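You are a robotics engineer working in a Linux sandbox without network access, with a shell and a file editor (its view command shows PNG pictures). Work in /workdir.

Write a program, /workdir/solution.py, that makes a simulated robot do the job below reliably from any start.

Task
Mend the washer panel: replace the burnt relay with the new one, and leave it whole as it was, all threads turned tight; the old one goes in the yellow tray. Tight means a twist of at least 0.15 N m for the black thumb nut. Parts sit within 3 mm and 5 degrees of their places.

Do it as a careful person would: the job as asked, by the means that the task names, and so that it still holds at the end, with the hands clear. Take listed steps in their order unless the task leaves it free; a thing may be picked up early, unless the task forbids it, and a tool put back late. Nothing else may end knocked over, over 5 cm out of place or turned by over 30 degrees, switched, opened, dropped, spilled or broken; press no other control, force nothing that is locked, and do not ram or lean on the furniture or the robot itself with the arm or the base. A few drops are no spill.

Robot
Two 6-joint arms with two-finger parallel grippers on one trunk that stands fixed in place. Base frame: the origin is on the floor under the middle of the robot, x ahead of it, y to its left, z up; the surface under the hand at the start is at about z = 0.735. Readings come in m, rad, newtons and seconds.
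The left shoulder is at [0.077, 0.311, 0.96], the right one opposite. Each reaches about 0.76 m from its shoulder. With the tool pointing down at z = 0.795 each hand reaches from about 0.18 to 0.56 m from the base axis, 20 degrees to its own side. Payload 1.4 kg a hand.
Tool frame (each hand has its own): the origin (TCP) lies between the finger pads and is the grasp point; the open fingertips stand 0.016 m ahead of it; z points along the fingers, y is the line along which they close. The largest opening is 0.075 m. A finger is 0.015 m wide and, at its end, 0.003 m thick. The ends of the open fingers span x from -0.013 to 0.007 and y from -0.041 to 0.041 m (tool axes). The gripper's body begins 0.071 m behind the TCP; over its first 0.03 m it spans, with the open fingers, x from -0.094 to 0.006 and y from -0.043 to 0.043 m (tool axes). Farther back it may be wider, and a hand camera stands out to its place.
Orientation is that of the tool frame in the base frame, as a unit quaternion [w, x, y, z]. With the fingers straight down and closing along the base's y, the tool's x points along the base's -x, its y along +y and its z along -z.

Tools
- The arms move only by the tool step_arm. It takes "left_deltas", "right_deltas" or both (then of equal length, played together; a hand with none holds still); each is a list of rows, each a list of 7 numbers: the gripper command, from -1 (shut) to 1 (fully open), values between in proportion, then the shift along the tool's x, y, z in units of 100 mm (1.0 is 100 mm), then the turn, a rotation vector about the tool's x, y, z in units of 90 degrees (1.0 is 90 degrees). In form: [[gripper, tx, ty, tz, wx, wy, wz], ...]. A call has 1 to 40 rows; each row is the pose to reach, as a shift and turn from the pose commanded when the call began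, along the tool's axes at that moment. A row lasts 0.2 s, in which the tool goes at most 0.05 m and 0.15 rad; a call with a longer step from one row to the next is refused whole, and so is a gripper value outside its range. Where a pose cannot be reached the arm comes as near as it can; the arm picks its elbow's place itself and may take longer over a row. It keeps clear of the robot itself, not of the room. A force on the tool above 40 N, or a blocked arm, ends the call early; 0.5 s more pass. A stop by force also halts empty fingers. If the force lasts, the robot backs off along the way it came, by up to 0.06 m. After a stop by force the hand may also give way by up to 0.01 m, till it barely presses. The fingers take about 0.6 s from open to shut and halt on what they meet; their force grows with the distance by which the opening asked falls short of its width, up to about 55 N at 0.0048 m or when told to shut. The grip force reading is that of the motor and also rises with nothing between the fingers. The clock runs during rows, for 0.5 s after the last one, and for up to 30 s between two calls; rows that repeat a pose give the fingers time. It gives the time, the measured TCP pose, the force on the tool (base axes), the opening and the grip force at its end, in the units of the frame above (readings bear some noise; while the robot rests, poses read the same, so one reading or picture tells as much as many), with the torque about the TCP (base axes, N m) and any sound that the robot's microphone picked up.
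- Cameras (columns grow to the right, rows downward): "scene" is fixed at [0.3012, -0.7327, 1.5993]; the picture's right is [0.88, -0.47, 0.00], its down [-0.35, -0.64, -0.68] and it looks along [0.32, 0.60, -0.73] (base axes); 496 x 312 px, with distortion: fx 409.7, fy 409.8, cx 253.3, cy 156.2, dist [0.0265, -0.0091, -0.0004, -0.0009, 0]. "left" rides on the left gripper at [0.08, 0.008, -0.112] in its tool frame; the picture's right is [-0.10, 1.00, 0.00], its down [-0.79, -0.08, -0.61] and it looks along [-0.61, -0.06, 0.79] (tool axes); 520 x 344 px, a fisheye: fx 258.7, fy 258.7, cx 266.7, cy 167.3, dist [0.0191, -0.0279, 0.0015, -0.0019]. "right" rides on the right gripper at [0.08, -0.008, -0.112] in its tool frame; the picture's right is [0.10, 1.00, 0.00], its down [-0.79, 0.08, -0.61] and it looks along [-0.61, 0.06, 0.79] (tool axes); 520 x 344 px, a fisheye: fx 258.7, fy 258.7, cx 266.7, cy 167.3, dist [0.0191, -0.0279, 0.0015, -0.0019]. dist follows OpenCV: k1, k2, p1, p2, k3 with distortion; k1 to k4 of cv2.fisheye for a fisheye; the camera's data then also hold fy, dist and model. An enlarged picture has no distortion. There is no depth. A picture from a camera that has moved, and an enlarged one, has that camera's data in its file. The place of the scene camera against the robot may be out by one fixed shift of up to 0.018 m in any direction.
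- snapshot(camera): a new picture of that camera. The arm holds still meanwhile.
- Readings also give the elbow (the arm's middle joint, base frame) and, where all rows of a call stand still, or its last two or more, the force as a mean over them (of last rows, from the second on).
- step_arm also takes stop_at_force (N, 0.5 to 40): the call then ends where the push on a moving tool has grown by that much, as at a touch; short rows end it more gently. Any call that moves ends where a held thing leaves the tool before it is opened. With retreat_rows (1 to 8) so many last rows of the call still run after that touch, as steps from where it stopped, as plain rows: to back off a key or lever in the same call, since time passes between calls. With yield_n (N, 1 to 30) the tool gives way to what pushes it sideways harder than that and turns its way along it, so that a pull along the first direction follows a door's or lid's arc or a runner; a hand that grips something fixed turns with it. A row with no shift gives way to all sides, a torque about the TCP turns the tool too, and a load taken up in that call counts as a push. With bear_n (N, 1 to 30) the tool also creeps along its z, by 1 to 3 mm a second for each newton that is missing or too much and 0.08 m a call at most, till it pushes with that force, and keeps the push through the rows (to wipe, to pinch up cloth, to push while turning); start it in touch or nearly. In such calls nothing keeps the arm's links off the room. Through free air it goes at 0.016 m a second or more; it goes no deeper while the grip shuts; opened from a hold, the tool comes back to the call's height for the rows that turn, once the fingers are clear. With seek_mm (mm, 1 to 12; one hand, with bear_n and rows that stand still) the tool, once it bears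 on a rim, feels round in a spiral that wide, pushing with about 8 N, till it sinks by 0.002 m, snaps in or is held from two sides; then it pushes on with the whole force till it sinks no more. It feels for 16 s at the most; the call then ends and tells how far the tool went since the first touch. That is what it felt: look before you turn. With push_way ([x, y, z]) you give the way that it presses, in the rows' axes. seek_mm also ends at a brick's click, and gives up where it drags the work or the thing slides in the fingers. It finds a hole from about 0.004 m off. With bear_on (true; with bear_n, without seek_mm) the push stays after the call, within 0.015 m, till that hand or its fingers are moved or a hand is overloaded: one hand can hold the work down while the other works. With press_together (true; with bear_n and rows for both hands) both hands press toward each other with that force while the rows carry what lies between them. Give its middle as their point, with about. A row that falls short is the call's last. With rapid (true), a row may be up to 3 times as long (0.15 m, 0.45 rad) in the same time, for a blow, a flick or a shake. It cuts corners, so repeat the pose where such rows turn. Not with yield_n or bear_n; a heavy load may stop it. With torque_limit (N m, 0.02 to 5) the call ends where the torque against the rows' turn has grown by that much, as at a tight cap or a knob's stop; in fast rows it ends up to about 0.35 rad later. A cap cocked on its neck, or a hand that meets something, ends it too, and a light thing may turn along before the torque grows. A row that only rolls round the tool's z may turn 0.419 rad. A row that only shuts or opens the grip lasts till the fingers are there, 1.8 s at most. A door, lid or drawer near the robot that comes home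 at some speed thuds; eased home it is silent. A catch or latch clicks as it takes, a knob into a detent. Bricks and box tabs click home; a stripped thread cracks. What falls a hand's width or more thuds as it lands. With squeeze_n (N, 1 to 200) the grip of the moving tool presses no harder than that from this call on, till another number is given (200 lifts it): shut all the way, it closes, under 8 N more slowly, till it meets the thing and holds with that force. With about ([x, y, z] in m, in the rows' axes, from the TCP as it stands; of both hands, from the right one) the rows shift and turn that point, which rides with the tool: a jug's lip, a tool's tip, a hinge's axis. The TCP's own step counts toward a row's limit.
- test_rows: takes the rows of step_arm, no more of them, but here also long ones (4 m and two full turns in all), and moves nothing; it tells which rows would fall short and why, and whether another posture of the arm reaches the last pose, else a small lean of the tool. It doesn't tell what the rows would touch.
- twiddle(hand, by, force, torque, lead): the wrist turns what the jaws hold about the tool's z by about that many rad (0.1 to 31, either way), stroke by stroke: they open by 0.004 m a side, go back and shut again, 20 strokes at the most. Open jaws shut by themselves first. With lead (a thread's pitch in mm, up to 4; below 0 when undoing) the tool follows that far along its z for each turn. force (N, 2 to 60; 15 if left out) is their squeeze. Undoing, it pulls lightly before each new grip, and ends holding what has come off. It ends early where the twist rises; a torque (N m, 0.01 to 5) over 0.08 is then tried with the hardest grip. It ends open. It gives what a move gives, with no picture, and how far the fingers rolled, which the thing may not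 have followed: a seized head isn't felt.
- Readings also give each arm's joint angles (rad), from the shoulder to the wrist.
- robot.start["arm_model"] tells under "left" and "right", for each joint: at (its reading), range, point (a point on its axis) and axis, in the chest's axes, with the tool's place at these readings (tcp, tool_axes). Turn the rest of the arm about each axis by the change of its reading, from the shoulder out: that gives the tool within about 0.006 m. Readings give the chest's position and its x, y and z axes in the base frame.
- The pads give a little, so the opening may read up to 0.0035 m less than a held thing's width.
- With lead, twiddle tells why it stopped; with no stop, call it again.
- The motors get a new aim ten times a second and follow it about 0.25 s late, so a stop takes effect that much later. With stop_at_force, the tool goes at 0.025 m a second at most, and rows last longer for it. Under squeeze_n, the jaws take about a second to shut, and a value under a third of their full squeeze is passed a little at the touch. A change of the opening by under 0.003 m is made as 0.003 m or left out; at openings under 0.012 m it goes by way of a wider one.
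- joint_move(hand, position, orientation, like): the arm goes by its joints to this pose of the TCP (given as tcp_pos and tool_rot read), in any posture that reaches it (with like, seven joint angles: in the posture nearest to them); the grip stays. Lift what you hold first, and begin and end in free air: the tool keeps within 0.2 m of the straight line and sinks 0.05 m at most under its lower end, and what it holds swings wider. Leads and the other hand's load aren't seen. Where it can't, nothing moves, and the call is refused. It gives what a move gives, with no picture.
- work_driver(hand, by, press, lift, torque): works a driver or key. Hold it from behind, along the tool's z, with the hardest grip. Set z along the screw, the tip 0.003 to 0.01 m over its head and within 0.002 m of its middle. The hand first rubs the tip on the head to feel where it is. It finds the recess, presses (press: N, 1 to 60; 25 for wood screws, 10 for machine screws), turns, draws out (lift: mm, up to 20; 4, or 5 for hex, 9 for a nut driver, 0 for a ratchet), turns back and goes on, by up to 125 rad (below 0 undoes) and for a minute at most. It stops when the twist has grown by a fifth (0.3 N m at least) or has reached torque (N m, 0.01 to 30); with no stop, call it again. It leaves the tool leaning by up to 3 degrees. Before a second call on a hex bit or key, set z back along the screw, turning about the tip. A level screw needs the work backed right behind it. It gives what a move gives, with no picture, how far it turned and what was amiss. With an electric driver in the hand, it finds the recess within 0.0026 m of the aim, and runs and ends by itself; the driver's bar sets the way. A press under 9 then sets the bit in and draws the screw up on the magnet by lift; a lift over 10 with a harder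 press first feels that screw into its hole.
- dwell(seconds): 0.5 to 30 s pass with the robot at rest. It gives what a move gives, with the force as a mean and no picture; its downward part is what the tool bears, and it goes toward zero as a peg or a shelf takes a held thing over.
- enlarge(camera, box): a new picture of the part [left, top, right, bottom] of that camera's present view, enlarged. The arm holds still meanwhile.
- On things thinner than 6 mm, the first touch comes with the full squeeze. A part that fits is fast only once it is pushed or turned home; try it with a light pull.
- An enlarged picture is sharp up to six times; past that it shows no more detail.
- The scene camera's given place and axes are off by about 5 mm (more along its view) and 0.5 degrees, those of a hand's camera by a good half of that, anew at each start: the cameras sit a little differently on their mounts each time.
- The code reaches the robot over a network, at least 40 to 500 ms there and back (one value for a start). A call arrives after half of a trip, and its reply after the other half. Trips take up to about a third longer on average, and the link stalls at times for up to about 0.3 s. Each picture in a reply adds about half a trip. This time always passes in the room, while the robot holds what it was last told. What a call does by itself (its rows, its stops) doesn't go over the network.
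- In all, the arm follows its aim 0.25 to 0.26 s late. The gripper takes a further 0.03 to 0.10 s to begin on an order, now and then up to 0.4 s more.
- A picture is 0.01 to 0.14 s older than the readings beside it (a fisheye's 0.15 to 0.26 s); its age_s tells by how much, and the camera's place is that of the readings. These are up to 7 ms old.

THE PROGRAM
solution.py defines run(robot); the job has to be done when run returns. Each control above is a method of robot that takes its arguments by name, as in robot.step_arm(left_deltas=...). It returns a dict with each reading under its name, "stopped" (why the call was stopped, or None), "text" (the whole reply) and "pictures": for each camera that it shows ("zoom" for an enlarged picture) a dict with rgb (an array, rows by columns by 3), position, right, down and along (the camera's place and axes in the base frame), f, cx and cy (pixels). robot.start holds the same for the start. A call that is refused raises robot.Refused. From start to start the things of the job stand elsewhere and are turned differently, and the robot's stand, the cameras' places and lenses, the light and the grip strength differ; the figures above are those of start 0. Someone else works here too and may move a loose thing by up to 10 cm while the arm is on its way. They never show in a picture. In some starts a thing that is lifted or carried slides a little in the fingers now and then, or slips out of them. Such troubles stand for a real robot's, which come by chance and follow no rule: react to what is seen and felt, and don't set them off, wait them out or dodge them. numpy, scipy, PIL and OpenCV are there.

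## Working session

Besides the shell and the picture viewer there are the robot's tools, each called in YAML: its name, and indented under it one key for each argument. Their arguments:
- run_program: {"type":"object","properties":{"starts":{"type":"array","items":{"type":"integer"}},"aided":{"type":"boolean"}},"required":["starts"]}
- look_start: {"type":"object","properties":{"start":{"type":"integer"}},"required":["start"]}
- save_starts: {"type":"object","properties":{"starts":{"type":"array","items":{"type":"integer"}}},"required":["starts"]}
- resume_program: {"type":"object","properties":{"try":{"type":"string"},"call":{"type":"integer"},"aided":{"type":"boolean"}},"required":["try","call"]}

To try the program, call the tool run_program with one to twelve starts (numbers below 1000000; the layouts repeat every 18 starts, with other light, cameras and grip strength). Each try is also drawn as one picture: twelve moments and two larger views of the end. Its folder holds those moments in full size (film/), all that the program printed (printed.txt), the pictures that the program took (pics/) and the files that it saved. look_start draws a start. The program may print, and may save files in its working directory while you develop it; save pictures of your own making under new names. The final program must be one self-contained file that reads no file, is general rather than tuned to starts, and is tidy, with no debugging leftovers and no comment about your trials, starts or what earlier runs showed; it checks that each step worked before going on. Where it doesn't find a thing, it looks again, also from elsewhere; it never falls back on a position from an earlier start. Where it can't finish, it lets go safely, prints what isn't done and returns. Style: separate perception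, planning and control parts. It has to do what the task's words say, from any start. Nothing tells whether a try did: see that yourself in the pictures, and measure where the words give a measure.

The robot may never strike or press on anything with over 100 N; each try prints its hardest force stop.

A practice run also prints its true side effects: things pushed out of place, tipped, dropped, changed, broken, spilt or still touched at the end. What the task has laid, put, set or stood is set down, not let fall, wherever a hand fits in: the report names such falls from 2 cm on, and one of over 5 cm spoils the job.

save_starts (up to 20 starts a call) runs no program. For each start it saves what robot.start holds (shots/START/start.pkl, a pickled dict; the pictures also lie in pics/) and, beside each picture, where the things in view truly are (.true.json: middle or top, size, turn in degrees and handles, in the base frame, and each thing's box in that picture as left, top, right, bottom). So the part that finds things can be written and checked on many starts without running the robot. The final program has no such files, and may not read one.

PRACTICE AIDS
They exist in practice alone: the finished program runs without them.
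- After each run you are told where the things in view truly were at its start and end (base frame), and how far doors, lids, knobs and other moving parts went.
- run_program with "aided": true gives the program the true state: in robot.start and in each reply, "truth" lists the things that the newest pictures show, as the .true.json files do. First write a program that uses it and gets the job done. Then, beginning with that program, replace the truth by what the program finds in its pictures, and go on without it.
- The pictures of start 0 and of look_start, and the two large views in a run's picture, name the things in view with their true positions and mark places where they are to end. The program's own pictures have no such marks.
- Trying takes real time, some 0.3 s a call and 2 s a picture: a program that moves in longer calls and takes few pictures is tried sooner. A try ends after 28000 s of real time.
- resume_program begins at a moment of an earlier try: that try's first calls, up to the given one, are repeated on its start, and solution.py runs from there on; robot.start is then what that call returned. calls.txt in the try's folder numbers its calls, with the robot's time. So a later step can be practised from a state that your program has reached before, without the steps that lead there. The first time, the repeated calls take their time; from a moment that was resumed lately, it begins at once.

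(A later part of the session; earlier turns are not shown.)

run_program:
  starts: [234,238,240,241,244,245,247,250,251]
  aided: true

```text
start 234: the program ran to its end; ended at 1869 s after 715 calls; force stops 0; side effects: none; picture: runs/046_start234/film.png
truly, at the start (base frame, m): white fascia middle [0.53, -0.015, 0.768], turned -90.0 degrees; new relay middle [0.541, 0.235, 0.758], turned 57.0 degrees; black thumb nut middle [0.53, 0.107, 0.787], turned -90.0 degrees; black thumb nut middle [0.53, -0.137, 0.787], turned -90.0 degrees; programme knob middle [0.53, -0.081, 0.789], turned -90.0 degrees; scrap top [0.569, -0.229, 0.748], turned 34.0 degrees; control panel housing middle [0.53, -0.015, 0.768], turned -90.0 degrees; panel kit board middle [0.53, -0.015, 0.743], turned -90.0 degrees; yellow towel middle [0.559, -0.487, 0.759], its own corners [[0.577, -0.403, 0.738], [0.633, -0.493, 0.74], [0.591, -0.637, 0.748], [0.582, -0.422, 0.775]], 24% lying open; blue t-shirt middle [0.576, 0.467, 0.781], its own corners (two of the hem, then the upper outer ends) [[0.619, 0.565, 0.737], [0.6, 0.533, 0.736], [0.536, 0.564, 0.766], [0.55, 0.563, 0.739]], the middle of its top edge [0.555, 0.408, 0.814], 12% lying open
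truly, at the end (base frame, m): white fascia middle [0.532, -0.015, 0.768], turned -90.0 degrees; new relay middle [0.532, 0.067, 0.763], turned -90.0 degrees; black thumb nut middle [0.532, 0.107, 0.787], turned 47.0 degrees; black thumb nut middle [0.531, -0.137, 0.787], turned -118.0 degrees; programme knob middle [0.531, -0.081, 0.789], turned -90.0 degrees; burnt relay middle [0.573, -0.227, 0.756], turned -90.0 degrees; scrap top [0.57, -0.229, 0.748], turned 34.0 degrees; blue t-shirt middle [0.576, 0.467, 0.781], its own corners (two of the hem, then the upper outer ends) [[0.619, 0.565, 0.737], [0.6, 0.533, 0.736], [0.536, 0.564, 0.766], [0.55, 0.563, 0.739]], the middle of its top edge [0.555, 0.408, 0.814], 12% lying open; yellow tray middle [0.57, -0.229, 0.755], turned 34.0 degrees; yellow towel middle [0.559, -0.487, 0.759], its own corners [[0.577, -0.403, 0.738], [0.633, -0.493, 0.74], [0.591, -0.637, 0.748], [0.582, -0.422, 0.775]], 24% lying open; control panel housing middle [0.531, -0.015, 0.768], turned -90.0 degrees; panel kit board middle [0.531, -0.015, 0.743], turned -90.0 degrees
DONE step 15 ['the left nut is not tight']

start 238: the program ran to its end; ended at 1216 s after 519 calls; force stops 0; side effects: none; picture: runs/046_start238/film.png
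truly, at the start (base frame, m): white fascia middle [0.48, 0.085, 0.768], turned -90.0 degrees; new relay middle [0.404, 0.365, 0.752], turned -145.0 degrees; black thumb nut middle [0.48, 0.207, 0.787], turned -90.0 degrees; black thumb nut middle [0.48, -0.037, 0.787], turned -90.0 degrees; programme knob middle [0.48, 0.019, 0.789], turned -90.0 degrees; scrap top [0.48, -0.17, 0.748], turned -90.0 degrees; control panel housing middle [0.48, 0.085, 0.768], turned -90.0 degrees; panel kit board middle [0.48, 0.085, 0.743], turned -90.0 degrees; yellow tray middle [0.48, -0.17, 0.755], turned -90.0 degrees; blue t-shirt middle [0.526, 0.567, 0.781], its own corners (two of the hem, then the upper outer ends) [[0.569, 0.665, 0.737], [0.55, 0.633, 0.736], [0.486, 0.664, 0.766], [0.5, 0.663, 0.739]], the middle of its top edge [0.505, 0.508, 0.814], 12% lying open
truly, at the end (base frame, m): white fascia middle [0.482, 0.084, 0.768], turned -90.0 degrees; new relay middle [0.481, 0.167, 0.763], turned -90.0 degrees; black thumb nut middle [0.482, 0.207, 0.787], turned -92.0 degrees; black thumb nut middle [0.48, -0.037, 0.787], turned -109.0 degrees; programme knob middle [0.481, 0.019, 0.789], turned -90.0 degrees; burnt relay middle [0.48, -0.168, 0.756], turned -91.0 degrees; scrap top [0.481, -0.17, 0.748], turned -90.0 degrees; yellow towel middle [0.509, -0.387, 0.759], its own corners [[0.527, -0.303, 0.738], [0.583, -0.393, 0.74], [0.541, -0.537, 0.748], [0.532, -0.322, 0.775]], 24% lying open; yellow tray middle [0.481, -0.17, 0.755], turned -90.0 degrees; blue t-shirt middle [0.526, 0.567, 0.781], its own corners (two of the hem, then the upper outer ends) [[0.569, 0.665, 0.737], [0.55, 0.633, 0.736], [0.486, 0.664, 0.766], [0.5, 0.663, 0.739]], the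 middle of its top edge [0.505, 0.508, 0.814], 12% lying open; control panel housing middle [0.481, 0.085, 0.768], turned -90.0 degrees; panel kit board middle [0.481, 0.085, 0.743], turned -90.0 degrees; insulating tape middle [0.6, -0.64, 0.969], turned 0.0 degrees
DONE step 15 []

start 240: the program ran to its end; ended at 1324 s after 539 calls; force stops 0; side effects: none; picture: runs/046_start240/film.png
truly, at the start (base frame, m): white fascia middle [0.48, -0.065, 0.768], turned -90.0 degrees; new relay middle [0.495, 0.252, 0.752], turned 178.0 degrees; black thumb nut middle [0.48, 0.057, 0.787], turned -90.0 degrees; black thumb nut middle [0.48, -0.187, 0.787], turned -90.0 degrees; programme knob middle [0.48, -0.131, 0.789], turned -90.0 degrees; scrap top [0.48, -0.32, 0.748], turned -90.0 degrees; yellow tray middle [0.48, -0.32, 0.755], turned -90.0 degrees; control panel housing middle [0.48, -0.065, 0.768], turned -90.0 degrees; panel kit board middle [0.48, -0.065, 0.743], turned -90.0 degrees; yellow towel middle [0.509, -0.537, 0.759], its own corners [[0.527, -0.453, 0.738], [0.583, -0.543, 0.74], [0.541, -0.687, 0.748], [0.532, -0.472, 0.775]], 24% lying open; control panel leaflet middle [0.764, -0.313, 0.868], turned -96.0 degrees
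truly, at the end (base frame, m): white fascia middle [0.482, -0.065, 0.768], turned -90.0 degrees; black thumb nut middle [0.482, 0.057, 0.787], turned -98.0 degrees; black thumb nut middle [0.481, -0.187, 0.787], turned -112.0 degrees; programme knob middle [0.481, -0.131, 0.789], turned -90.0 degrees; burnt relay middle [0.484, -0.319, 0.756], turned -90.0 degrees; scrap top [0.481, -0.32, 0.748], turned -90.0 degrees; yellow tray middle [0.481, -0.32, 0.755], turned -90.0 degrees; blue t-shirt middle [0.526, 0.417, 0.781], its own corners (two of the hem, then the upper outer ends) [[0.569, 0.515, 0.737], [0.55, 0.483, 0.736], [0.486, 0.514, 0.766], [0.5, 0.513, 0.739]], the middle of its top edge [0.505, 0.358, 0.814], 12% lying open; yellow towel middle [0.509, -0.537, 0.759], its own corners [[0.527, -0.453, 0.738], [0.583, -0.543, 0.74], [0.541, -0.687, 0.748], [0.532, -0.472, 0.775]], 24% lying open; control panel housing middle [0.481, -0.065, 0.768], turned -90.0 degrees; panel kit board middle [0.481, -0.065, 0.743], turned -90.0 degrees
DONE step 15 []

start 241: the program ran to its end; ended at 1177 s after 505 calls; force stops 0; side effects: none; picture: runs/046_start241/film.png
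truly, at the start (base frame, m): white fascia middle [0.48, -0.065, 0.768], turned -90.0 degrees; new relay middle [0.512, 0.205, 0.752], turned 0.0 degrees; black thumb nut middle [0.48, 0.057, 0.787], turned -90.0 degrees; black thumb nut middle [0.48, -0.187, 0.787], turned -90.0 degrees; programme knob middle [0.48, -0.131, 0.789], turned -90.0 degrees; scrap top [0.48, -0.32, 0.748], turned -90.0 degrees; blue t-shirt middle [0.526, 0.417, 0.781], its own corners (two of the hem, then the upper outer ends) [[0.569, 0.515, 0.737], [0.55, 0.483, 0.736], [0.486, 0.514, 0.766], [0.5, 0.513, 0.739]], the middle of its top edge [0.505, 0.358, 0.814], 12% lying open; yellow towel middle [0.509, -0.537, 0.759], its own corners [[0.527, -0.453, 0.738], [0.583, -0.543, 0.74], [0.541, -0.687, 0.748], [0.532, -0.472, 0.775]], 24% lying open; yellow tray middle [0.48, -0.32, 0.755], turned -90.0 degrees
truly, at the end (base frame, m): white fascia middle [0.482, -0.066, 0.768], turned -90.0 degrees; black thumb nut middle [0.482, 0.057, 0.787], turned -92.0 degrees; black thumb nut middle [0.48, -0.187, 0.787], turned -117.0 degrees; programme knob middle [0.481, -0.131, 0.789], turned -90.0 degrees; burnt relay middle [0.482, -0.319, 0.756], turned -90.0 degrees; scrap top [0.481, -0.32, 0.748], turned -90.0 degrees; yellow tray middle [0.481, -0.32, 0.755], turned -90.0 degrees; blue t-shirt middle [0.526, 0.417, 0.781], its own corners (two of the hem, then the upper outer ends) [[0.569, 0.515, 0.737], [0.55, 0.483, 0.736], [0.486, 0.514, 0.766], [0.5, 0.513, 0.739]], the middle of its top edge [0.505, 0.358, 0.814], 12% lying open; yellow towel middle [0.509, -0.537, 0.759], its own corners [[0.527, -0.453, 0.738], [0.583, -0.543, 0.74], [0.541, -0.687, 0.748], [0.532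, -0.472, 0.775]], 24% lying open; control panel housing middle [0.481, -0.065, 0.768], turned -90.0 degrees; panel kit board middle [0.481, -0.065, 0.743], turned -90.0 degrees; control panel leaflet middle [0.764, -0.296, 0.868], turned -80.0 degrees
DONE step 15 []

start 244: the program ran to its end; ended at 1435 s after 632 calls; force stops 0; side effects: none; picture: runs/046_start244/film.png
truly, at the start (base frame, m): white fascia middle [0.53, 0.085, 0.768], turned -90.0 degrees; new relay middle [0.48, 0.356, 0.752], turned 45.0 degrees; black thumb nut middle [0.53, 0.207, 0.787], turned -90.0 degrees; black thumb nut middle [0.53, -0.037, 0.787], turned -90.0 degrees; programme knob middle [0.53, 0.019, 0.789], turned -90.0 degrees; scrap top [0.526, -0.127, 0.748], turned -71.0 degrees; yellow tray middle [0.526, -0.127, 0.755], turned -71.0 degrees; control panel housing middle [0.53, 0.085, 0.768], turned -90.0 degrees; panel kit board middle [0.53, 0.085, 0.743], turned -90.0 degrees; yellow towel middle [0.559, -0.387, 0.759], its own corners [[0.577, -0.303, 0.738], [0.633, -0.393, 0.74], [0.591, -0.537, 0.748], [0.582, -0.322, 0.775]], 24% lying open
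truly, at the end (base frame, m): white fascia middle [0.531, 0.083, 0.768], turned -90.0 degrees; black thumb nut middle [0.531, 0.206, 0.787], turned -95.0 degrees; black thumb nut middle [0.53, -0.038, 0.787], turned -69.0 degrees; programme knob middle [0.53, 0.018, 0.789], turned -91.0 degrees; burnt relay middle [0.531, -0.127, 0.756], turned -91.0 degrees; scrap top [0.526, -0.128, 0.748], turned -71.0 degrees; yellow towel middle [0.559, -0.387, 0.759], its own corners [[0.577, -0.303, 0.738], [0.633, -0.393, 0.74], [0.591, -0.537, 0.748], [0.582, -0.322, 0.775]], 24% lying open; yellow tray middle [0.526, -0.128, 0.755], turned -71.0 degrees; control panel housing middle [0.531, 0.084, 0.768], turned -90.0 degrees; panel kit board middle [0.53, 0.084, 0.743], turned -90.0 degrees; blue t-shirt middle [0.576, 0.567, 0.781], its own corners (two of the hem, then the upper outer ends) [[0.619, 0.665, 0.737], [0.6, 0.633, 0.736], [0.536, 0.664, 0.766], [0.55, 0.663, 0.739]], the middle of its top edge [0.555, 0.508, 0.814], 12% lying open
DONE step 15 ['the new relay does not snap in']

start 245: the program ran to its end; ended at 1357 s after 596 calls; force stops 0; side effects: none; picture: runs/046_start245/film.png
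truly, at the start (base frame, m): white fascia middle [0.53, -0.015, 0.768], turned -90.0 degrees; new relay middle [0.432, 0.278, 0.743], turned -107.0 degrees; black thumb nut middle [0.53, 0.107, 0.787], turned -90.0 degrees; black thumb nut middle [0.53, -0.137, 0.787], turned -90.0 degrees; programme knob middle [0.53, -0.081, 0.789], turned -90.0 degrees; scrap top [0.546, -0.233, 0.748], turned -74.0 degrees; control panel housing middle [0.53, -0.015, 0.768], turned -90.0 degrees; panel kit board middle [0.53, -0.015, 0.743], turned -90.0 degrees; yellow towel middle [0.559, -0.487, 0.759], its own corners [[0.577, -0.403, 0.738], [0.633, -0.493, 0.74], [0.591, -0.637, 0.748], [0.582, -0.422, 0.775]], 24% lying open; yellow tray middle [0.546, -0.233, 0.755], turned -74.0 degrees
truly, at the end (base frame, m): white fascia middle [0.532, -0.015, 0.768], turned -90.0 degrees; new relay middle [0.532, 0.068, 0.763], turned -90.0 degrees; black thumb nut middle [0.532, 0.108, 0.787], turned -56.0 degrees; black thumb nut middle [0.531, -0.136, 0.787], turned -97.0 degrees; programme knob middle [0.532, -0.08, 0.789], turned -90.0 degrees; burnt relay middle [0.549, -0.232, 0.756], turned -90.0 degrees; scrap top [0.547, -0.233, 0.748], turned -74.0 degrees; yellow tray middle [0.547, -0.233, 0.755], turned -74.0 degrees; blue t-shirt middle [0.576, 0.467, 0.781], its own corners (two of the hem, then the upper outer ends) [[0.619, 0.565, 0.737], [0.6, 0.533, 0.736], [0.536, 0.564, 0.766], [0.55, 0.563, 0.739]], the middle of its top edge [0.555, 0.408, 0.814], 12% lying open; yellow towel middle [0.559, -0.487, 0.759], its own corners [[0.577, -0.403, 0.738], [0.633, -0.493, 0.74], [0.591, -0.637, 0.748], [0.582, -0.422, 0.775]], 24% lying open; control panel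 housing middle [0.532, -0.014, 0.768], turned -90.0 degrees; panel kit board middle [0.531, -0.015, 0.743], turned -90.0 degrees
DONE step 15 []

start 247: the program ran to its end; ended at 1307 s after 504 calls; force stops 0; side effects: none; picture: runs/046_start247/film.png
truly, at the start (base frame, m): white fascia middle [0.53, -0.015, 0.768], turned -90.0 degrees; new relay middle [0.481, 0.233, 0.752], turned -97.0 degrees; black thumb nut middle [0.53, 0.107, 0.787], turned -90.0 degrees; black thumb nut middle [0.53, -0.137, 0.787], turned -90.0 degrees; programme knob middle [0.53, -0.081, 0.789], turned -90.0 degrees; scrap top [0.528, -0.221, 0.748], turned 10.0 degrees; yellow tray middle [0.528, -0.221, 0.755], turned 10.0 degrees; control panel housing middle [0.53, -0.015, 0.768], turned -90.0 degrees; panel kit board middle [0.53, -0.015, 0.743], turned -90.0 degrees; blue t-shirt middle [0.576, 0.467, 0.781], its own corners (two of the hem, then the upper outer ends) [[0.619, 0.565, 0.737], [0.6, 0.533, 0.736], [0.536, 0.564, 0.766], [0.55, 0.563, 0.739]], the middle of its top edge [0.555, 0.408, 0.814], 12% lying open
truly, at the end (base frame, m): white fascia middle [0.531, -0.016, 0.768], turned -90.0 degrees; black thumb nut middle [0.532, 0.107, 0.787], turned -103.0 degrees; black thumb nut middle [0.53, -0.137, 0.787], turned 71.0 degrees; programme knob middle [0.531, -0.081, 0.789], turned -90.0 degrees; burnt relay middle [0.533, -0.22, 0.756], turned -85.0 degrees; scrap top [0.529, -0.221, 0.748], turned 10.0 degrees; yellow tray middle [0.529, -0.221, 0.755], turned 10.0 degrees; blue t-shirt middle [0.576, 0.467, 0.781], its own corners (two of the hem, then the upper outer ends) [[0.619, 0.565, 0.737], [0.6, 0.533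, 0.736], [0.536, 0.564, 0.766], [0.55, 0.563, 0.739]], the middle of its top edge [0.555, 0.408, 0.814], 12% lying open; yellow towel middle [0.559, -0.487, 0.759], its own corners [[0.577, -0.403, 0.738], [0.633, -0.493, 0.74], [0.591, -0.637, 0.748], [0.582, -0.422, 0.775]], 24% lying open; control panel housing middle [0.531, -0.015, 0.768], turned -90.0 degrees; panel kit board middle [0.531, -0.015, 0.743], turned -90.0 degrees
DONE step 15 []

start 250: the program ran to its end; ended at 1203 s after 488 calls; force stops 0; side effects: none; picture: runs/046_start250/film.png
truly, at the start (base frame, m): white fascia middle [0.48, 0.035, 0.768], turned -90.0 degrees; new relay middle [0.467, 0.314, 0.752], turned -174.0 degrees; black thumb nut middle [0.48, 0.157, 0.787], turned -90.0 degrees; black thumb nut middle [0.48, -0.087, 0.787], turned -90.0 degrees; programme knob middle [0.48, -0.031, 0.789], turned -90.0 degrees; scrap top [0.48, -0.22, 0.748], turned -90.0 degrees; control panel housing middle [0.48, 0.035, 0.768], turned -90.0 degrees; yellow towel middle [0.509, -0.437, 0.759], its own corners [[0.527, -0.353, 0.738], [0.583, -0.443, 0.74], [0.541, -0.587, 0.748], [0.532, -0.372, 0.775]], 24% lying open; panel kit board middle [0.48, 0.035, 0.743], turned -90.0 degrees; yellow tray middle [0.48, -0.22, 0.755], turned -90.0 degrees; blue t-shirt middle [0.526, 0.517, 0.781], its own corners (two of the hem, then the upper outer ends) [[0.569, 0.615, 0.737], [0.55, 0.583, 0.736], [0.486, 0.614, 0.766], [0.5, 0.613, 0.739]], the middle of its top edge [0.505, 0.458, 0.814], 12% lying open; insulating tape middle [0.6, -0.69, 0.969], turned 0.0 degrees
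truly, at the end (base frame, m): white fascia middle [0.482, 0.034, 0.768], turned -90.0 degrees; new relay middle [0.481, 0.117, 0.763], turned -90.0 degrees; black thumb nut middle [0.481, 0.157, 0.787], turned -97.0 degrees; black thumb nut middle [0.481, -0.087, 0.787], turned -107.0 degrees; programme knob middle [0.481, -0.031, 0.789], turned -90.0 degrees; burnt relay middle [0.483, -0.22, 0.756], turned -89.0 degrees; scrap top [0.481, -0.22, 0.748], turned -90.0 degrees; yellow tray middle [0.481, -0.22, 0.755], turned -90.0 degrees; yellow towel middle [0.509, -0.437, 0.759], its own corners [[0.527, -0.353, 0.738], [0.583, -0.443, 0.74], [0.541, -0.587, 0.748], [0.532, -0.372, 0.775]], 24% lying open; blue t-shirt middle [0.526, 0.517, 0.781], its own corners (two of the hem, then the upper outer ends) [[0.569, 0.615, 0.737], [0.55, 0.583, 0.736], [0.486, 0.614, 0.766], [0.5, 0.613, 0.739]], the middle of its top edge [0.505, 0.458, 0.814], 12% lying open; control panel housing middle [0.481, 0.035, 0.768], turned -90.0 degrees; panel kit board middle [0.481, 0.035, 0.743], turned -90.0 degrees; control panel leaflet middle [0.732, -0.264, 0.868], turned -94.0 degrees
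DONE step 15 []

start 251: the program ran to its end; ended at 705 s after 298 calls; force stops 0; side effects: cp relay is still touched; picture: runs/046_start251/film.png
truly, at the start (base frame, m): white fascia middle [0.48, -0.015, 0.768], turned -90.0 degrees; new relay middle [0.367, 0.245, 0.743], turned 18.0 degrees; black thumb nut middle [0.48, 0.107, 0.787], turned -90.0 degrees; black thumb nut middle [0.48, -0.137, 0.787], turned -90.0 degrees; programme knob middle [0.48, -0.081, 0.789], turned -90.0 degrees; scrap top [0.48, -0.27, 0.748], turned -90.0 degrees; yellow tray middle [0.48, -0.27, 0.755], turned -90.0 degrees; control panel housing middle [0.48, -0.015, 0.768], turned -90.0 degrees; panel kit board middle [0.48, -0.015, 0.743], turned -90.0 degrees; blue t-shirt middle [0.526, 0.467, 0.781], its own corners (two of the hem, then the upper outer ends) [[0.569, 0.565, 0.737], [0.55, 0.533, 0.736], [0.486, 0.564, 0.766], [0.5, 0.563, 0.739]], the middle of its top edge [0.505, 0.408, 0.814], 12% lying open; control panel leaflet middle [0.706, -0.248, 0.868], turned -86.0 degrees
truly, at the end (base frame, m): amber splash hood middle [0.352, 0.284, 0.746], turned -90.0 degrees; white fascia middle [0.34, -0.018, 0.747], turned -90.0 degrees; new relay middle [0.47, 0.068, 0.817], turned -89.0 degrees; black thumb nut middle [0.352, 0.168, 0.742], turned -102.0 degrees; black thumb nut middle [0.351, -0.261, 0.742], turned -90.0 degrees; programme knob middle [0.35, -0.202, 0.744], turned -90.0 degrees; burnt relay middle [0.484, -0.27, 0.756], turned -91.0 degrees; scrap top [0.481, -0.27, 0.748], turned -90.0 degrees; control panel housing middle [0.482, -0.014, 0.768], turned -90.0 degrees; panel kit board middle [0.481, -0.015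, 0.743], turned -90.0 degrees; blue t-shirt middle [0.526, 0.467, 0.781], its own corners (two of the hem, then the upper outer ends) [[0.569, 0.565, 0.737], [0.55, 0.533, 0.736], [0.486, 0.564, 0.766], [0.5, 0.563, 0.739]], the middle of its top edge [0.505, 0.408, 0.814], 12% lying open; yellow tray middle [0.481, -0.27, 0.755], turned -90.0 degrees; control panel leaflet middle [0.706, -0.248, 0.868], turned -86.0 degrees
FAILED step 9 ['the new relay does not snap in', 'no place to set the new relay down', 'no place to set the new relay down', 'no place to set the new relay down']
```

```bash
cd /workdir; ls; wc -l src/*.py; ls runs | tail -30
```

```text
__pycache__
dev
pics
runs
shots
solution.py
src
start0
tools
   107 src/a_head.py
   143 src/b_shapes.py
   308 src/c_edges.py
   342 src/d_scene.py
   127 src/e_model.py
   177 src/f_plan.py
   261 src/g_arm.py
   455 src/h_work.py
   263 src/i_job.py
  2183 total
044_start220
044_start221
044_start222
044_start224
044_start225
044_start226
044_start227
044_start230
044_start233
045_start234
045_start238
045_start240
045_start241
045_start242
045_start244
045_start245
045_start246
045_start247
045_start248
045_start250
045_start251
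046_start234
046_start238
046_start240
046_start241
046_start244
046_start245
046_start247
046_start250
046_start251
```

```bash
cd /workdir; cat src/h_work.py
```

```text
# ======================================================================================
# Control: skills
# ======================================================================================

HELD = np.array([3 * MM, 0.5 * MM, 2 * MM, 0.01, 0.02, 0.01])      # how a part may lie in the fingers
PULLS = [*[(force, 0.078) for force in (6, 10, 13, 16, 18, 20, 22, 24)],           # N, and m of give
         (26, 0.095), (29, 0.11), (32, 0.125)]
HOLDING_FORCE = 14               # N
NUT_OPENING = 0.042
WRIST_STIFFNESS = 8.3            # N m at the nut for each rad that the wrist's roll trails its command
FIRM_TWIST = 0.29                # N m


class Hands:
    """What the two hands can do with the parts."""

    def __init__(self, robot):
        self.left, self.right = Arm(robot, 'left'), Arm(robot, 'right')
        self.left.partner, self.right.partner = self.right, self.left
        self.scene = Scene([self.left, self.right])
        self.resting = []

    def held_by(self, arm):
        return next((part for part in self.scene.parts if part.hand is arm), None)

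    # ---- getting about

    def travel(self, arm, target, alone=True):
        """Go up, across and down, no higher than what stands on the way asks for."""
        if alone:
            self.rest(arm.partner)
        if arm in self.resting:
            self.resting.remove(arm)
        part = self.held_by(arm)
        lowest = TIP if part is None else part.pose[:3, 3]
        start, end = carry(arm.tool, lowest), carry(target, lowest)
        radius = 0.045 if part is None else 0.025 + part.size[1] / 2 * (part.size[1] > FULL_OPENING) + 0.015
        height = travel_height(arm.tool, target, lowest, radius, BOARD + self.scene.solids([part]))
        if np.linalg.norm((end - start)[:2]) < 0.012 and np.linalg.norm(gap(target, arm.tool)[3:]) < 0.2:
            height = 0.0
        path = arm.lift(height - start[2], 0.015) if start[2] < height - 3 * MM else []
        above = shifted(target, UP * (height - end[2])) if end[2] < height - 3 * MM else target
        try:
            path += arm.line(above, 0.03, path[-1] if path else None)
        except Trouble:
            path += arm.arc(above, path[-1] if path else arm.q)
        if not arm.follow(path if above is target else path + arm.line(target, 0.015, path[-1])):
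            raise Trouble(f'the {arm.side} hand was stopped on its way')

    def rest(self, arm):
        if arm not in self.resting:
            place = carry(arm.calibration.foot(), arm.chain.points[0] * [0, 1.1, 0] + [0.3, 0, 0])
            self.travel(arm, aimed([place[0], place[1], 0.17], 0, 10 * DEG), alone=False)
            self.resting.append(arm)

    @staticmethod
    def descend(arm, target, clearance):
        """Line up over a target and go straight down; False if it is too far off or the fingers land on something."""
        above = shifted(target, UP * clearance)
        if not arm.is_at(target, 0.012, np.inf) or np.linalg.norm(gap(target, arm.tool)[3:]) > 0.2:
            return False
        if not arm.is_at(target, 3 * MM, np.inf):
            arm.glide(above)
            arm.trim(above, TIP, 3 * MM, 5 * MM, tries=2)
        arm.glide(target)
        arm.trim(target, TIP, 1.2 * MM, tries=4)
        if arm.is_at(target):
            return True
        arm.relax()
        arm.rise(clearance + 0.015)
        return False

    # ---- finding

    def survey(self):
        """Find the board with each hand's camera."""
        for arm in (self.left, self.right):
            for x, y in ((0, 0.08), (0, 0), (0.06, 0.08), (-0.06, 0.08), (0, 0.2), (0, -0.08)):
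                place = np.array([x, arm.outward * y, 0.02])
                target = lookout(arm, place)
                if target is not None:
                    self.travel(arm, target)
                    self.scene.mount_camera(arm)
                    if self.scene.find_board(arm, place):
                        break
            else:
                raise Trouble('the panel was not found')

    def find(self, arm, part, place, radius=0.13):
        """Look for a part about a place, then round about it and with the other hand."""
        ring = [(0, 0), (-0.1, 0), (0.08, 0), (0, 0.14), (0, -0.14), (-0.12, 0.14), (-0.12, -0.14), (-0.2, 0)]
        for looker, (dx, dy) in itertools.product((arm, arm.partner), ring):
            aim = np.array([place[0] + dx, place[1] + dy, max(place[2], 0.01)])
            target = lookout(looker, aim, 0.15)
            if target is not None:
                if looker.load is None:
                    looker.width = FULL_OPENING
                self.travel(looker, target)
                if self.scene.spot(part, self.scene.look(looker, aim, (165,)), aim, radius):
                    return
        part.fallen = part.pose is not None
        raise Trouble(f'the {part.name} was not found')

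    def seek(self, arm, part):
        """Look for a part that has fallen."""
        self.scene.lose(part)
        self.find(arm, part, part.pose[:3, 3])

    def retrace(self, arm, part):
        """See whether a part that has slipped is in its seat; else look for it."""
        seat = self.scene.seat(part)
        target = lookout(arm, seat[:3, 3], 0.09)
        if part.standing and target is not None and np.linalg.norm(gap(part.pose, seat)[:2]) < 0.02:
            part.pose, part.fitted = seat, True
            self.travel(arm, target)
            offset = self.offset(arm, part)
            if offset is not None:
                part.pose = shifted(self.scene.seat(part), UP * offset[2])
                return
        self.seek(arm, part)

    def sight(self, arm, part):
        """Look closely at a part below the hand; the view if the part is there."""
        scene, centre = self.scene, part.pose[:3, 3] + UP * part.size[2] / 2
        view = scene.look(arm, centre, (150, 70) if part.fitted and part is not scene.fascia else (165,))
        return (view.placed if part.fitted else scene.spot(part, view, centre, 0.03)) and view

    def offset(self, arm, part):
        """How far a part on the panel is seen to be from its seat, as a nudge."""
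        for _ in range(3):
            view = self.sight(arm, part)
            offset = self.scene.offset(part, view) if view else None
            if offset is not None:
                return offset
            arm.glide(shifted(arm.tool, [0.006, 0, 0.012]))
        return None

    # ---- taking and setting down

    def reach_for(self, arm, part, goals, yaws, leans):
        """Bring the open fingers round a part; the grip, or None if none leads to a goal.

        A part that keeps its place, though the looks differ on how it lies, is taken as last seen.
        """
        places = []
        for _ in range(6):
            grip = plan_grip(arm, part, goals(), yaws, BOARD + self.scene.solids([part]), leans)
            if grip is None:
                return None
            rest, top = part.rest, part.size[2] - part.hold
            places.append(part.pose[:3, 3])
            arm.width = grip.opening
            self.travel(arm, shifted(part.pose @ grip.tool, UP * (top + 0.028)))
            if len(places) % 3 == 0 and np.ptp(places[-3:], axis=0).max() < 0.012 and not part.fitted:
                self.scene.look(arm, places[-1], (165,))
            elif not self.sight(arm, part):
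                if not part.fitted:
                    self.find(arm, part, places[-1])
                continue
            if np.allclose(part.rest, rest) and self.descend(arm, part.pose @ grip.tool, top + 0.014):
                return grip
        raise Trouble(f'the {part.name} could not be approached')

    def close(self, arm, part, grip):
        """Shut the fingers on a part; True if they hold it."""
        arm.set_width(0, part.squeeze)
        if not grip.width - 0.0045 < arm.opening < grip.width + 0.0015:
            arm.set_width(grip.opening)
            arm.rise(0.03)
            return False
        seen, meant = inverse(arm.tool) @ part.pose, inverse(grip.tool)
        part.pose = pose(rotation(gap(seen, meant)[3:] * [0, 1, 0]) @ meant[:3, :3], seen[:3, 3] * [1, 0, 1])
        part.hand, arm.load = arm, arm.opening
        return True

    def take(self, arms, part, goals, yaws=None, holds=None, leans=LEANS):
        """Take a part with the first of some hands that can bring it to a goal; that hand, or None.

        A push fit needs the other hand to hold the panel down at one of some places.
        """
        for arm in arms:
            for _ in range(4):
                grip = self.reach_for(arm, part, goals, yaws(arm) if yaws else None, leans)
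                if grip is None:
                    break
                if self.pull_off(arm, part, grip, holds) if part.fast else self.close(arm, part, grip):
                    return arm
                if part.fitted and not part.fast and self.offset(arm, part) is None:
                    self.seek(arm, part)
            else:
                raise Trouble(f'the {part.name} could not be taken')
        return None

    def lift_out(self, arm, part):
        """Draw a held part straight up out of its seat. If the panel is seen to come along, put it back."""
        start = arm.q
        for extra in (0.004, 0.012, 0.02):
            if part.where()[2, 3] < part.clear - 4 * MM:
                arm.rise(part.clear - part.where()[2, 3] + extra, 0.005)
        part.fitted = False
        placed = part is self.scene.fascia or any(self.check_hold(arm, part).placed for _ in range(2))
        if not placed or part.where()[2, 3] < part.mouth + 3 * MM:
            arm.follow([arm.q + (start - arm.q) * s for s in eased(8)], free=False)
            part.fitted = True
            self.let_go(arm, part, self.scene.seat(part))
            raise Trouble(f'the {part.name} does not come out')

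    def let_go(self, arm, part, T=None):
        """Open the fingers and draw them off; the part is left upright, or at T."""
        here = part.where()
        arm.relax()
        arm.set_width(min(FULL_OPENING, arm.opening + 0.016))
        part.hand = None
        part.pose = upright(here[:3, 3], yaw_of(here)) if T is None else T
        arm.rise(part.size[2] - part.hold + 0.018)

    def set_down(self, arm, part, goals):
        """Stand a held part at the first of some poses where nothing is in the way."""
        def within_reach(goal):
            tool = goal @ inverse(part.pose)
            return arm.reaches(tool) and arm.reaches(shifted(tool, HEAD_ROOM)) and hand_clear(tool, obstacles)

        obstacles = BOARD + self.scene.solids([part])
        for short, goal in zip((0.008, 0.014, 0.02), filter(within_reach, goals)):
            target = goal @ inverse(part.pose)
            self.travel(arm, shifted(target, UP * 0.012))
            if not arm.is_at(target, 0.02, 0.03):
                raise Trouble(f'something holds the {part.name} back')
            path = arm.line(shifted(target, -UP * 3 * MM), 0.006)
            push = arm.lead(path)[-1] + arm.bearing(path[-1], -2.5 * UP, TIP)
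            arm.play([*arm.lead(path), push, push, push])
            if part.where()[2, 3] < goal[2, 3] + short:
                here = part.where()
                return self.let_go(arm, part, upright([here[0, 3], here[1, 3], goal[2, 3]], yaw_of(here)))
        raise Trouble(f'no place to set the {part.name} down')

    def recover(self):
        """After a mishap, draw both hands off the panel and look for what has slipped."""
        slipped = []
        for arm in (self.left, self.right):
            part = self.held_by(arm)
            if arm.emptied():
                part.pose, part.hand, arm.load = self.scene.seat(part) if part.fast else part.where(), None, None
                slipped += [(arm, part)] * (not part.fast)
            arm.relax()
            if part is not None and part.hand and part.fast:
                self.let_go(arm, part, self.scene.seat(part))
            elif arm not in self.resting:
                if arm.load is None and arm.opening > 0.01:
                    arm.set_width(min(FULL_OPENING, arm.opening + 0.008))
                if arm.tip[2] < 0.08:
                    arm.rise(0.03)
        for arm, part in slipped:
            arm.width = FULL_OPENING
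            self.retrace(arm, part)

    def give_up(self):
        """Lower what the hands still hold onto whatever lies below, and let go."""
        for part in self.scene.parts:
            if part.hand:
                place = part.where()[:3, 3]
                below = safe_height(place, place, 0.01, BOARD + self.scene.solids([part]))
                part.hand.dip(part.pose[:3, 3], max(place[2] - below, 0) + 3 * MM)
                self.let_go(part.hand, part)

    # ---- pulling off

    def hold_down(self, helper, places, puller, width):
        """Set the helper's shut fingers on the panel; the height of the place where they stand."""
        target = plan_helper(helper, places, puller, puller.q, width)
        helper.width = 0.0
        self.travel(helper, shifted(target, [0, 0.04 * helper.outward, 0.04]), alone=False)
        helper.glide(shifted(target, UP * 0.014))
        self.scene.look(helper, carry(target, TIP), (150,))
        helper.trim(shifted(target, UP * 0.008), TIP, 2 * MM, 3 * MM, 3)
        helper.glide(shifted(target, -UP * 3 * MM), 0.005, free=False)
        return carry(target, TIP)[2]

    def press(self, helper, height):
        """Press as hard as the robot allows. The links bend, so the fingers seem to sink in a little."""
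        helper.relax()
        q = helper.q
        push = helper.bearing(q, plan_force(helper, q, TIP, -MOST_FORCE), TIP)
        if not any(helper.ramp(q + helper.sag + share * push, 12) for share in (1, 0.9, 0.8)) \
                or helper.force[2] < HOLDING_FORCE or not -0.016 < helper.tip[2] - height < 0.004:
            raise Trouble('the panel is not held down')

    def release_hold(self, helper):
        helper.relax()
        helper.rise(0.02)
        helper.glide(shifted(helper.tool, [-0.01, 0.05 * helper.outward, 0.02]), 0.02)

    def pull(self, arm, height):
        """Pull harder and harder till the held part pops off."""
        q, last, arm.heard = arm.q, arm.tip[2], ''
        for force, give in PULLS:
            if arm.partner.force[2] < HOLDING_FORCE:
                arm.relax()
                self.press(arm.partner, height)
            arm.play([q + arm.sag + arm.bearing(q, plan_force(arm, q, TIP, force, give), TIP)] * 2)
            if arm.heard or arm.tip[2] > last + 5 * MM:
                break
            last = max(last, arm.tip[2])
        arm.settle()
        if not arm.heard_of('pop'):
            arm.ramp(q + arm.sag, 10)
        arm.relax()
        return arm.heard_of('pop')

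    def pull_off(self, arm, part, grip, places):
        helper = arm.partner
        height = self.hold_down(helper, places, arm, grip.opening)
        arm.heard = ''
        try:
            self.press(helper, height)
            if self.close(arm, part, grip) and not self.pull(arm, height):
                self.let_go(arm, part, self.scene.seat(part))
        finally:
            part.fast = not arm.heard_of('pop')
            self.release_hold(helper)
        return part.hand is arm

    # ---- fitting

    def check_hold(self, arm, part):
        """Look at the seat and at how the part lies in the fingers."""
        scene = self.scene
        view = scene.look(arm, part.where()[:3, 3], (150,) if part is scene.fascia else (150, 60))
        scene.refit(part, view, HELD)
        return view

    def watch(self, arm, part):
        """The fascia hides the housing from the hand that holds it, so the other hand looks."""
        watcher, side = arm.partner, arm.partner.outward
        if watcher in self.resting:
            self.travel(watcher, aimed([-0.075, 0.175 * side, 0.11], -0.35 * side, 15 * DEG), alone=False)
        view = self.scene.look(watcher, np.array([0, 0.06 * side, 0.035]), (130,))
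        if view.placed:
            self.scene.refit(part, view, [1 * MM, 3 * MM, 1 * MM, 0.01, 0.003, 0.003])

    def look_over(self, arm, part):
        return self.watch(arm, part) if part is self.scene.fascia else self.check_hold(arm, part)

    def line_up(self, arm, part, goal):
        """Hold a part just over its seat, from where the shoulder will dip it into the mouth."""
        def target(lowest, highest):
            way, over = arm.swing(part.pose[:3, 3]), np.clip(part.where()[2, 3] - part.mouth, lowest, highest)
            return shifted(at_height(goal(), part.mouth), way / way[2] * over) @ inverse(part.pose)

        self.check_hold(arm, part)
        if part is self.scene.fascia:
            self.watch(arm, part)
        arm.glide(target(4 * MM, 4 * MM), 0.006)
        self.look_over(arm, part)
        spin = min(0.025, MM / part.size[1])
        for _ in range(3):
            if arm.trim(target(2.5 * MM, 5 * MM), part.pose[:3, 3], 0.5 * MM, tries=4, spin=spin):
                break

    def lower(self, arm, part, goal):
        """Let a part down into its seat, wriggling where it catches; True if it went in."""
        point, stalls, before = part.pose[:3, 3], 0, np.inf
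        if part.where()[2, 3] > part.mouth:
            arm.dip(point, part.where()[2, 3] - part.mouth + 3 * MM)
        while part.where()[2, 3] > part.depth:
            stalls = stalls + 1 if before - part.where()[2, 3] < 1 * MM else 0
            if stalls > 6:
                return False
            before = part.where()[2, 3]
            path = arm.line(at_height(goal, max(before - 0.007, part.depth - 0.003)) @ inverse(part.pose), 0.004)
            commands = list(arm.lead(path))
            if stalls:
                middle = np.r_[path[-1][0], commands[-1][1:3], path[-1][3:]]
                sizes = (0.6 + 0.45 * stalls) * np.array([0.5, 1, 1, 1, 1, 1, 1, 1, 0.5, 0])
                commands = [middle + arm.bearing(path[-1], size * level(k * 0.9) - 1.5 * UP, point)
                            for k, size in enumerate(sizes)]
            arm.play(commands + commands[-1:])
        return True

    def push_home(self, arm, part):
        """Push harder and harder till the part snaps in."""
        q, point = arm.q, part.pose[:3, 3]
        for wanted in range(6, 37, 3):
            if arm.heard_of('snap', 'click'):
                break
            arm.play([q + arm.sag + arm.bearing(q, plan_force(arm, q, point, -wanted), point)] * 2)
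        arm.relax()
        return arm.heard_of('snap', 'click')

    def insert(self, arm, part):
        """Bring a held part through the mouth of its seat."""
        scene = self.scene
        self.travel(arm, at_height(scene.seat(part), part.clear) @ inverse(part.pose))
        for dx, dy in ((0, 0), (0, 0), (1, 0), (-1, 0), (0, 1), (0, -1)):
            def goal():
                return shifted(scene.seat(part), np.array([dx, dy, 0]) * 1.2 * MM)

            self.line_up(arm, part, goal)
            arm.heard = ''
            for _ in range(3):
                if self.lower(arm, part, goal()):
                    self.look_over(arm, part)
                    if part.where()[2, 3] < part.depth + 0.7 * MM:
                        return
                else:
                    break
            arm.relax()
            arm.glide(at_height(goal(), part.mouth + 0.01) @ inverse(part.pose), free=False)
        raise Trouble(f'the {part.name} does not go into its seat')

    # ---- turning nuts

    def straddle(self, arm, nut, way):
        """Bring the open fingers round a nut on its stud; the joint path of a stroke, and its angle."""
        def centre():
            return self.scene.seat(nut)[:3, 3] + UP * nut.hold

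        arm.width = NUT_OPENING
        for _ in range(4):
            T, swing = plan_stroke(arm, centre())
            self.travel(arm, shifted(upright(centre(), -way * swing) @ T, UP * 0.033))
            if self.sight(arm, nut) and self.descend(arm, upright(centre(), -way * swing) @ T, 0.024):
                path = [arm.q]
                for s in np.r_[0, eased(10)]:
                    path.append(arm.joints_for(upright(centre(), way * swing * (2 * s - 1)) @ T, path[-1]))
                return np.array(path[1:]), 2 * swing
        raise Trouble(f'the {nut.name} could not be approached')

    def spin(self, arm, nut, turns, squeeze):
        """Turn a nut stroke by stroke, undoing it for turns above 0. The squeeze sets where the fingers slip."""
        path, angle = self.straddle(arm, nut, np.sign(turns))
        go, back, correction = arm.lead(path[1:], path[0]), arm.lead(path[-2::-1], path[-1]), np.zeros(6)
        for _ in range(int(np.ceil(abs(turns) * 2 * np.pi / angle))):
            done = arm.play([arm.command, *go, go[-1], go[-1], *(back + np.outer(eased(len(back)), correction))],
                            [0] * (len(go) + 2) + [NUT_OPENING] * (len(back) + 1), rapid=True, squeeze_n=squeeze)
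            if not done or not arm.is_at(arm.calibration.forward(path[0])[0], 8 * MM, 7 * MM):
                raise Trouble(f'the fingers have strayed from the {nut.name}')
            correction += 0.5 * (path[0] - arm.q)

    def tighten(self, arm, nut):
        """With the fingers round a nut, twist it firmly; True if it stood the twist without turning on."""
        arm.relax()
        arm.set_width(0, 48)
        q, T, centre, twist = arm.q, arm.tool, self.scene.seat(nut)[:3, 3], 0.0
        for angle in np.arange(0.03, 0.2, 0.015) if abs(arm.opening - nut.size[0]) < 0.005 else ():
            command = arm.lead([arm.joints_for(swivelled(T, centre, -angle))], q)[0]
            arm.play([command] * 3)
            twist = max(twist, (abs(command[5] - arm.q[5]) - arm.friction[5]) * WRIST_STIFFNESS)
            if twist > FIRM_TWIST:
                break
        arm.relax()
        arm.set_width(NUT_OPENING)
        if arm.heard_of('crack'):
            raise Trouble(f'the thread of the {nut.name} has stripped')
        return twist > 0.7 * FIRM_TWIST
```

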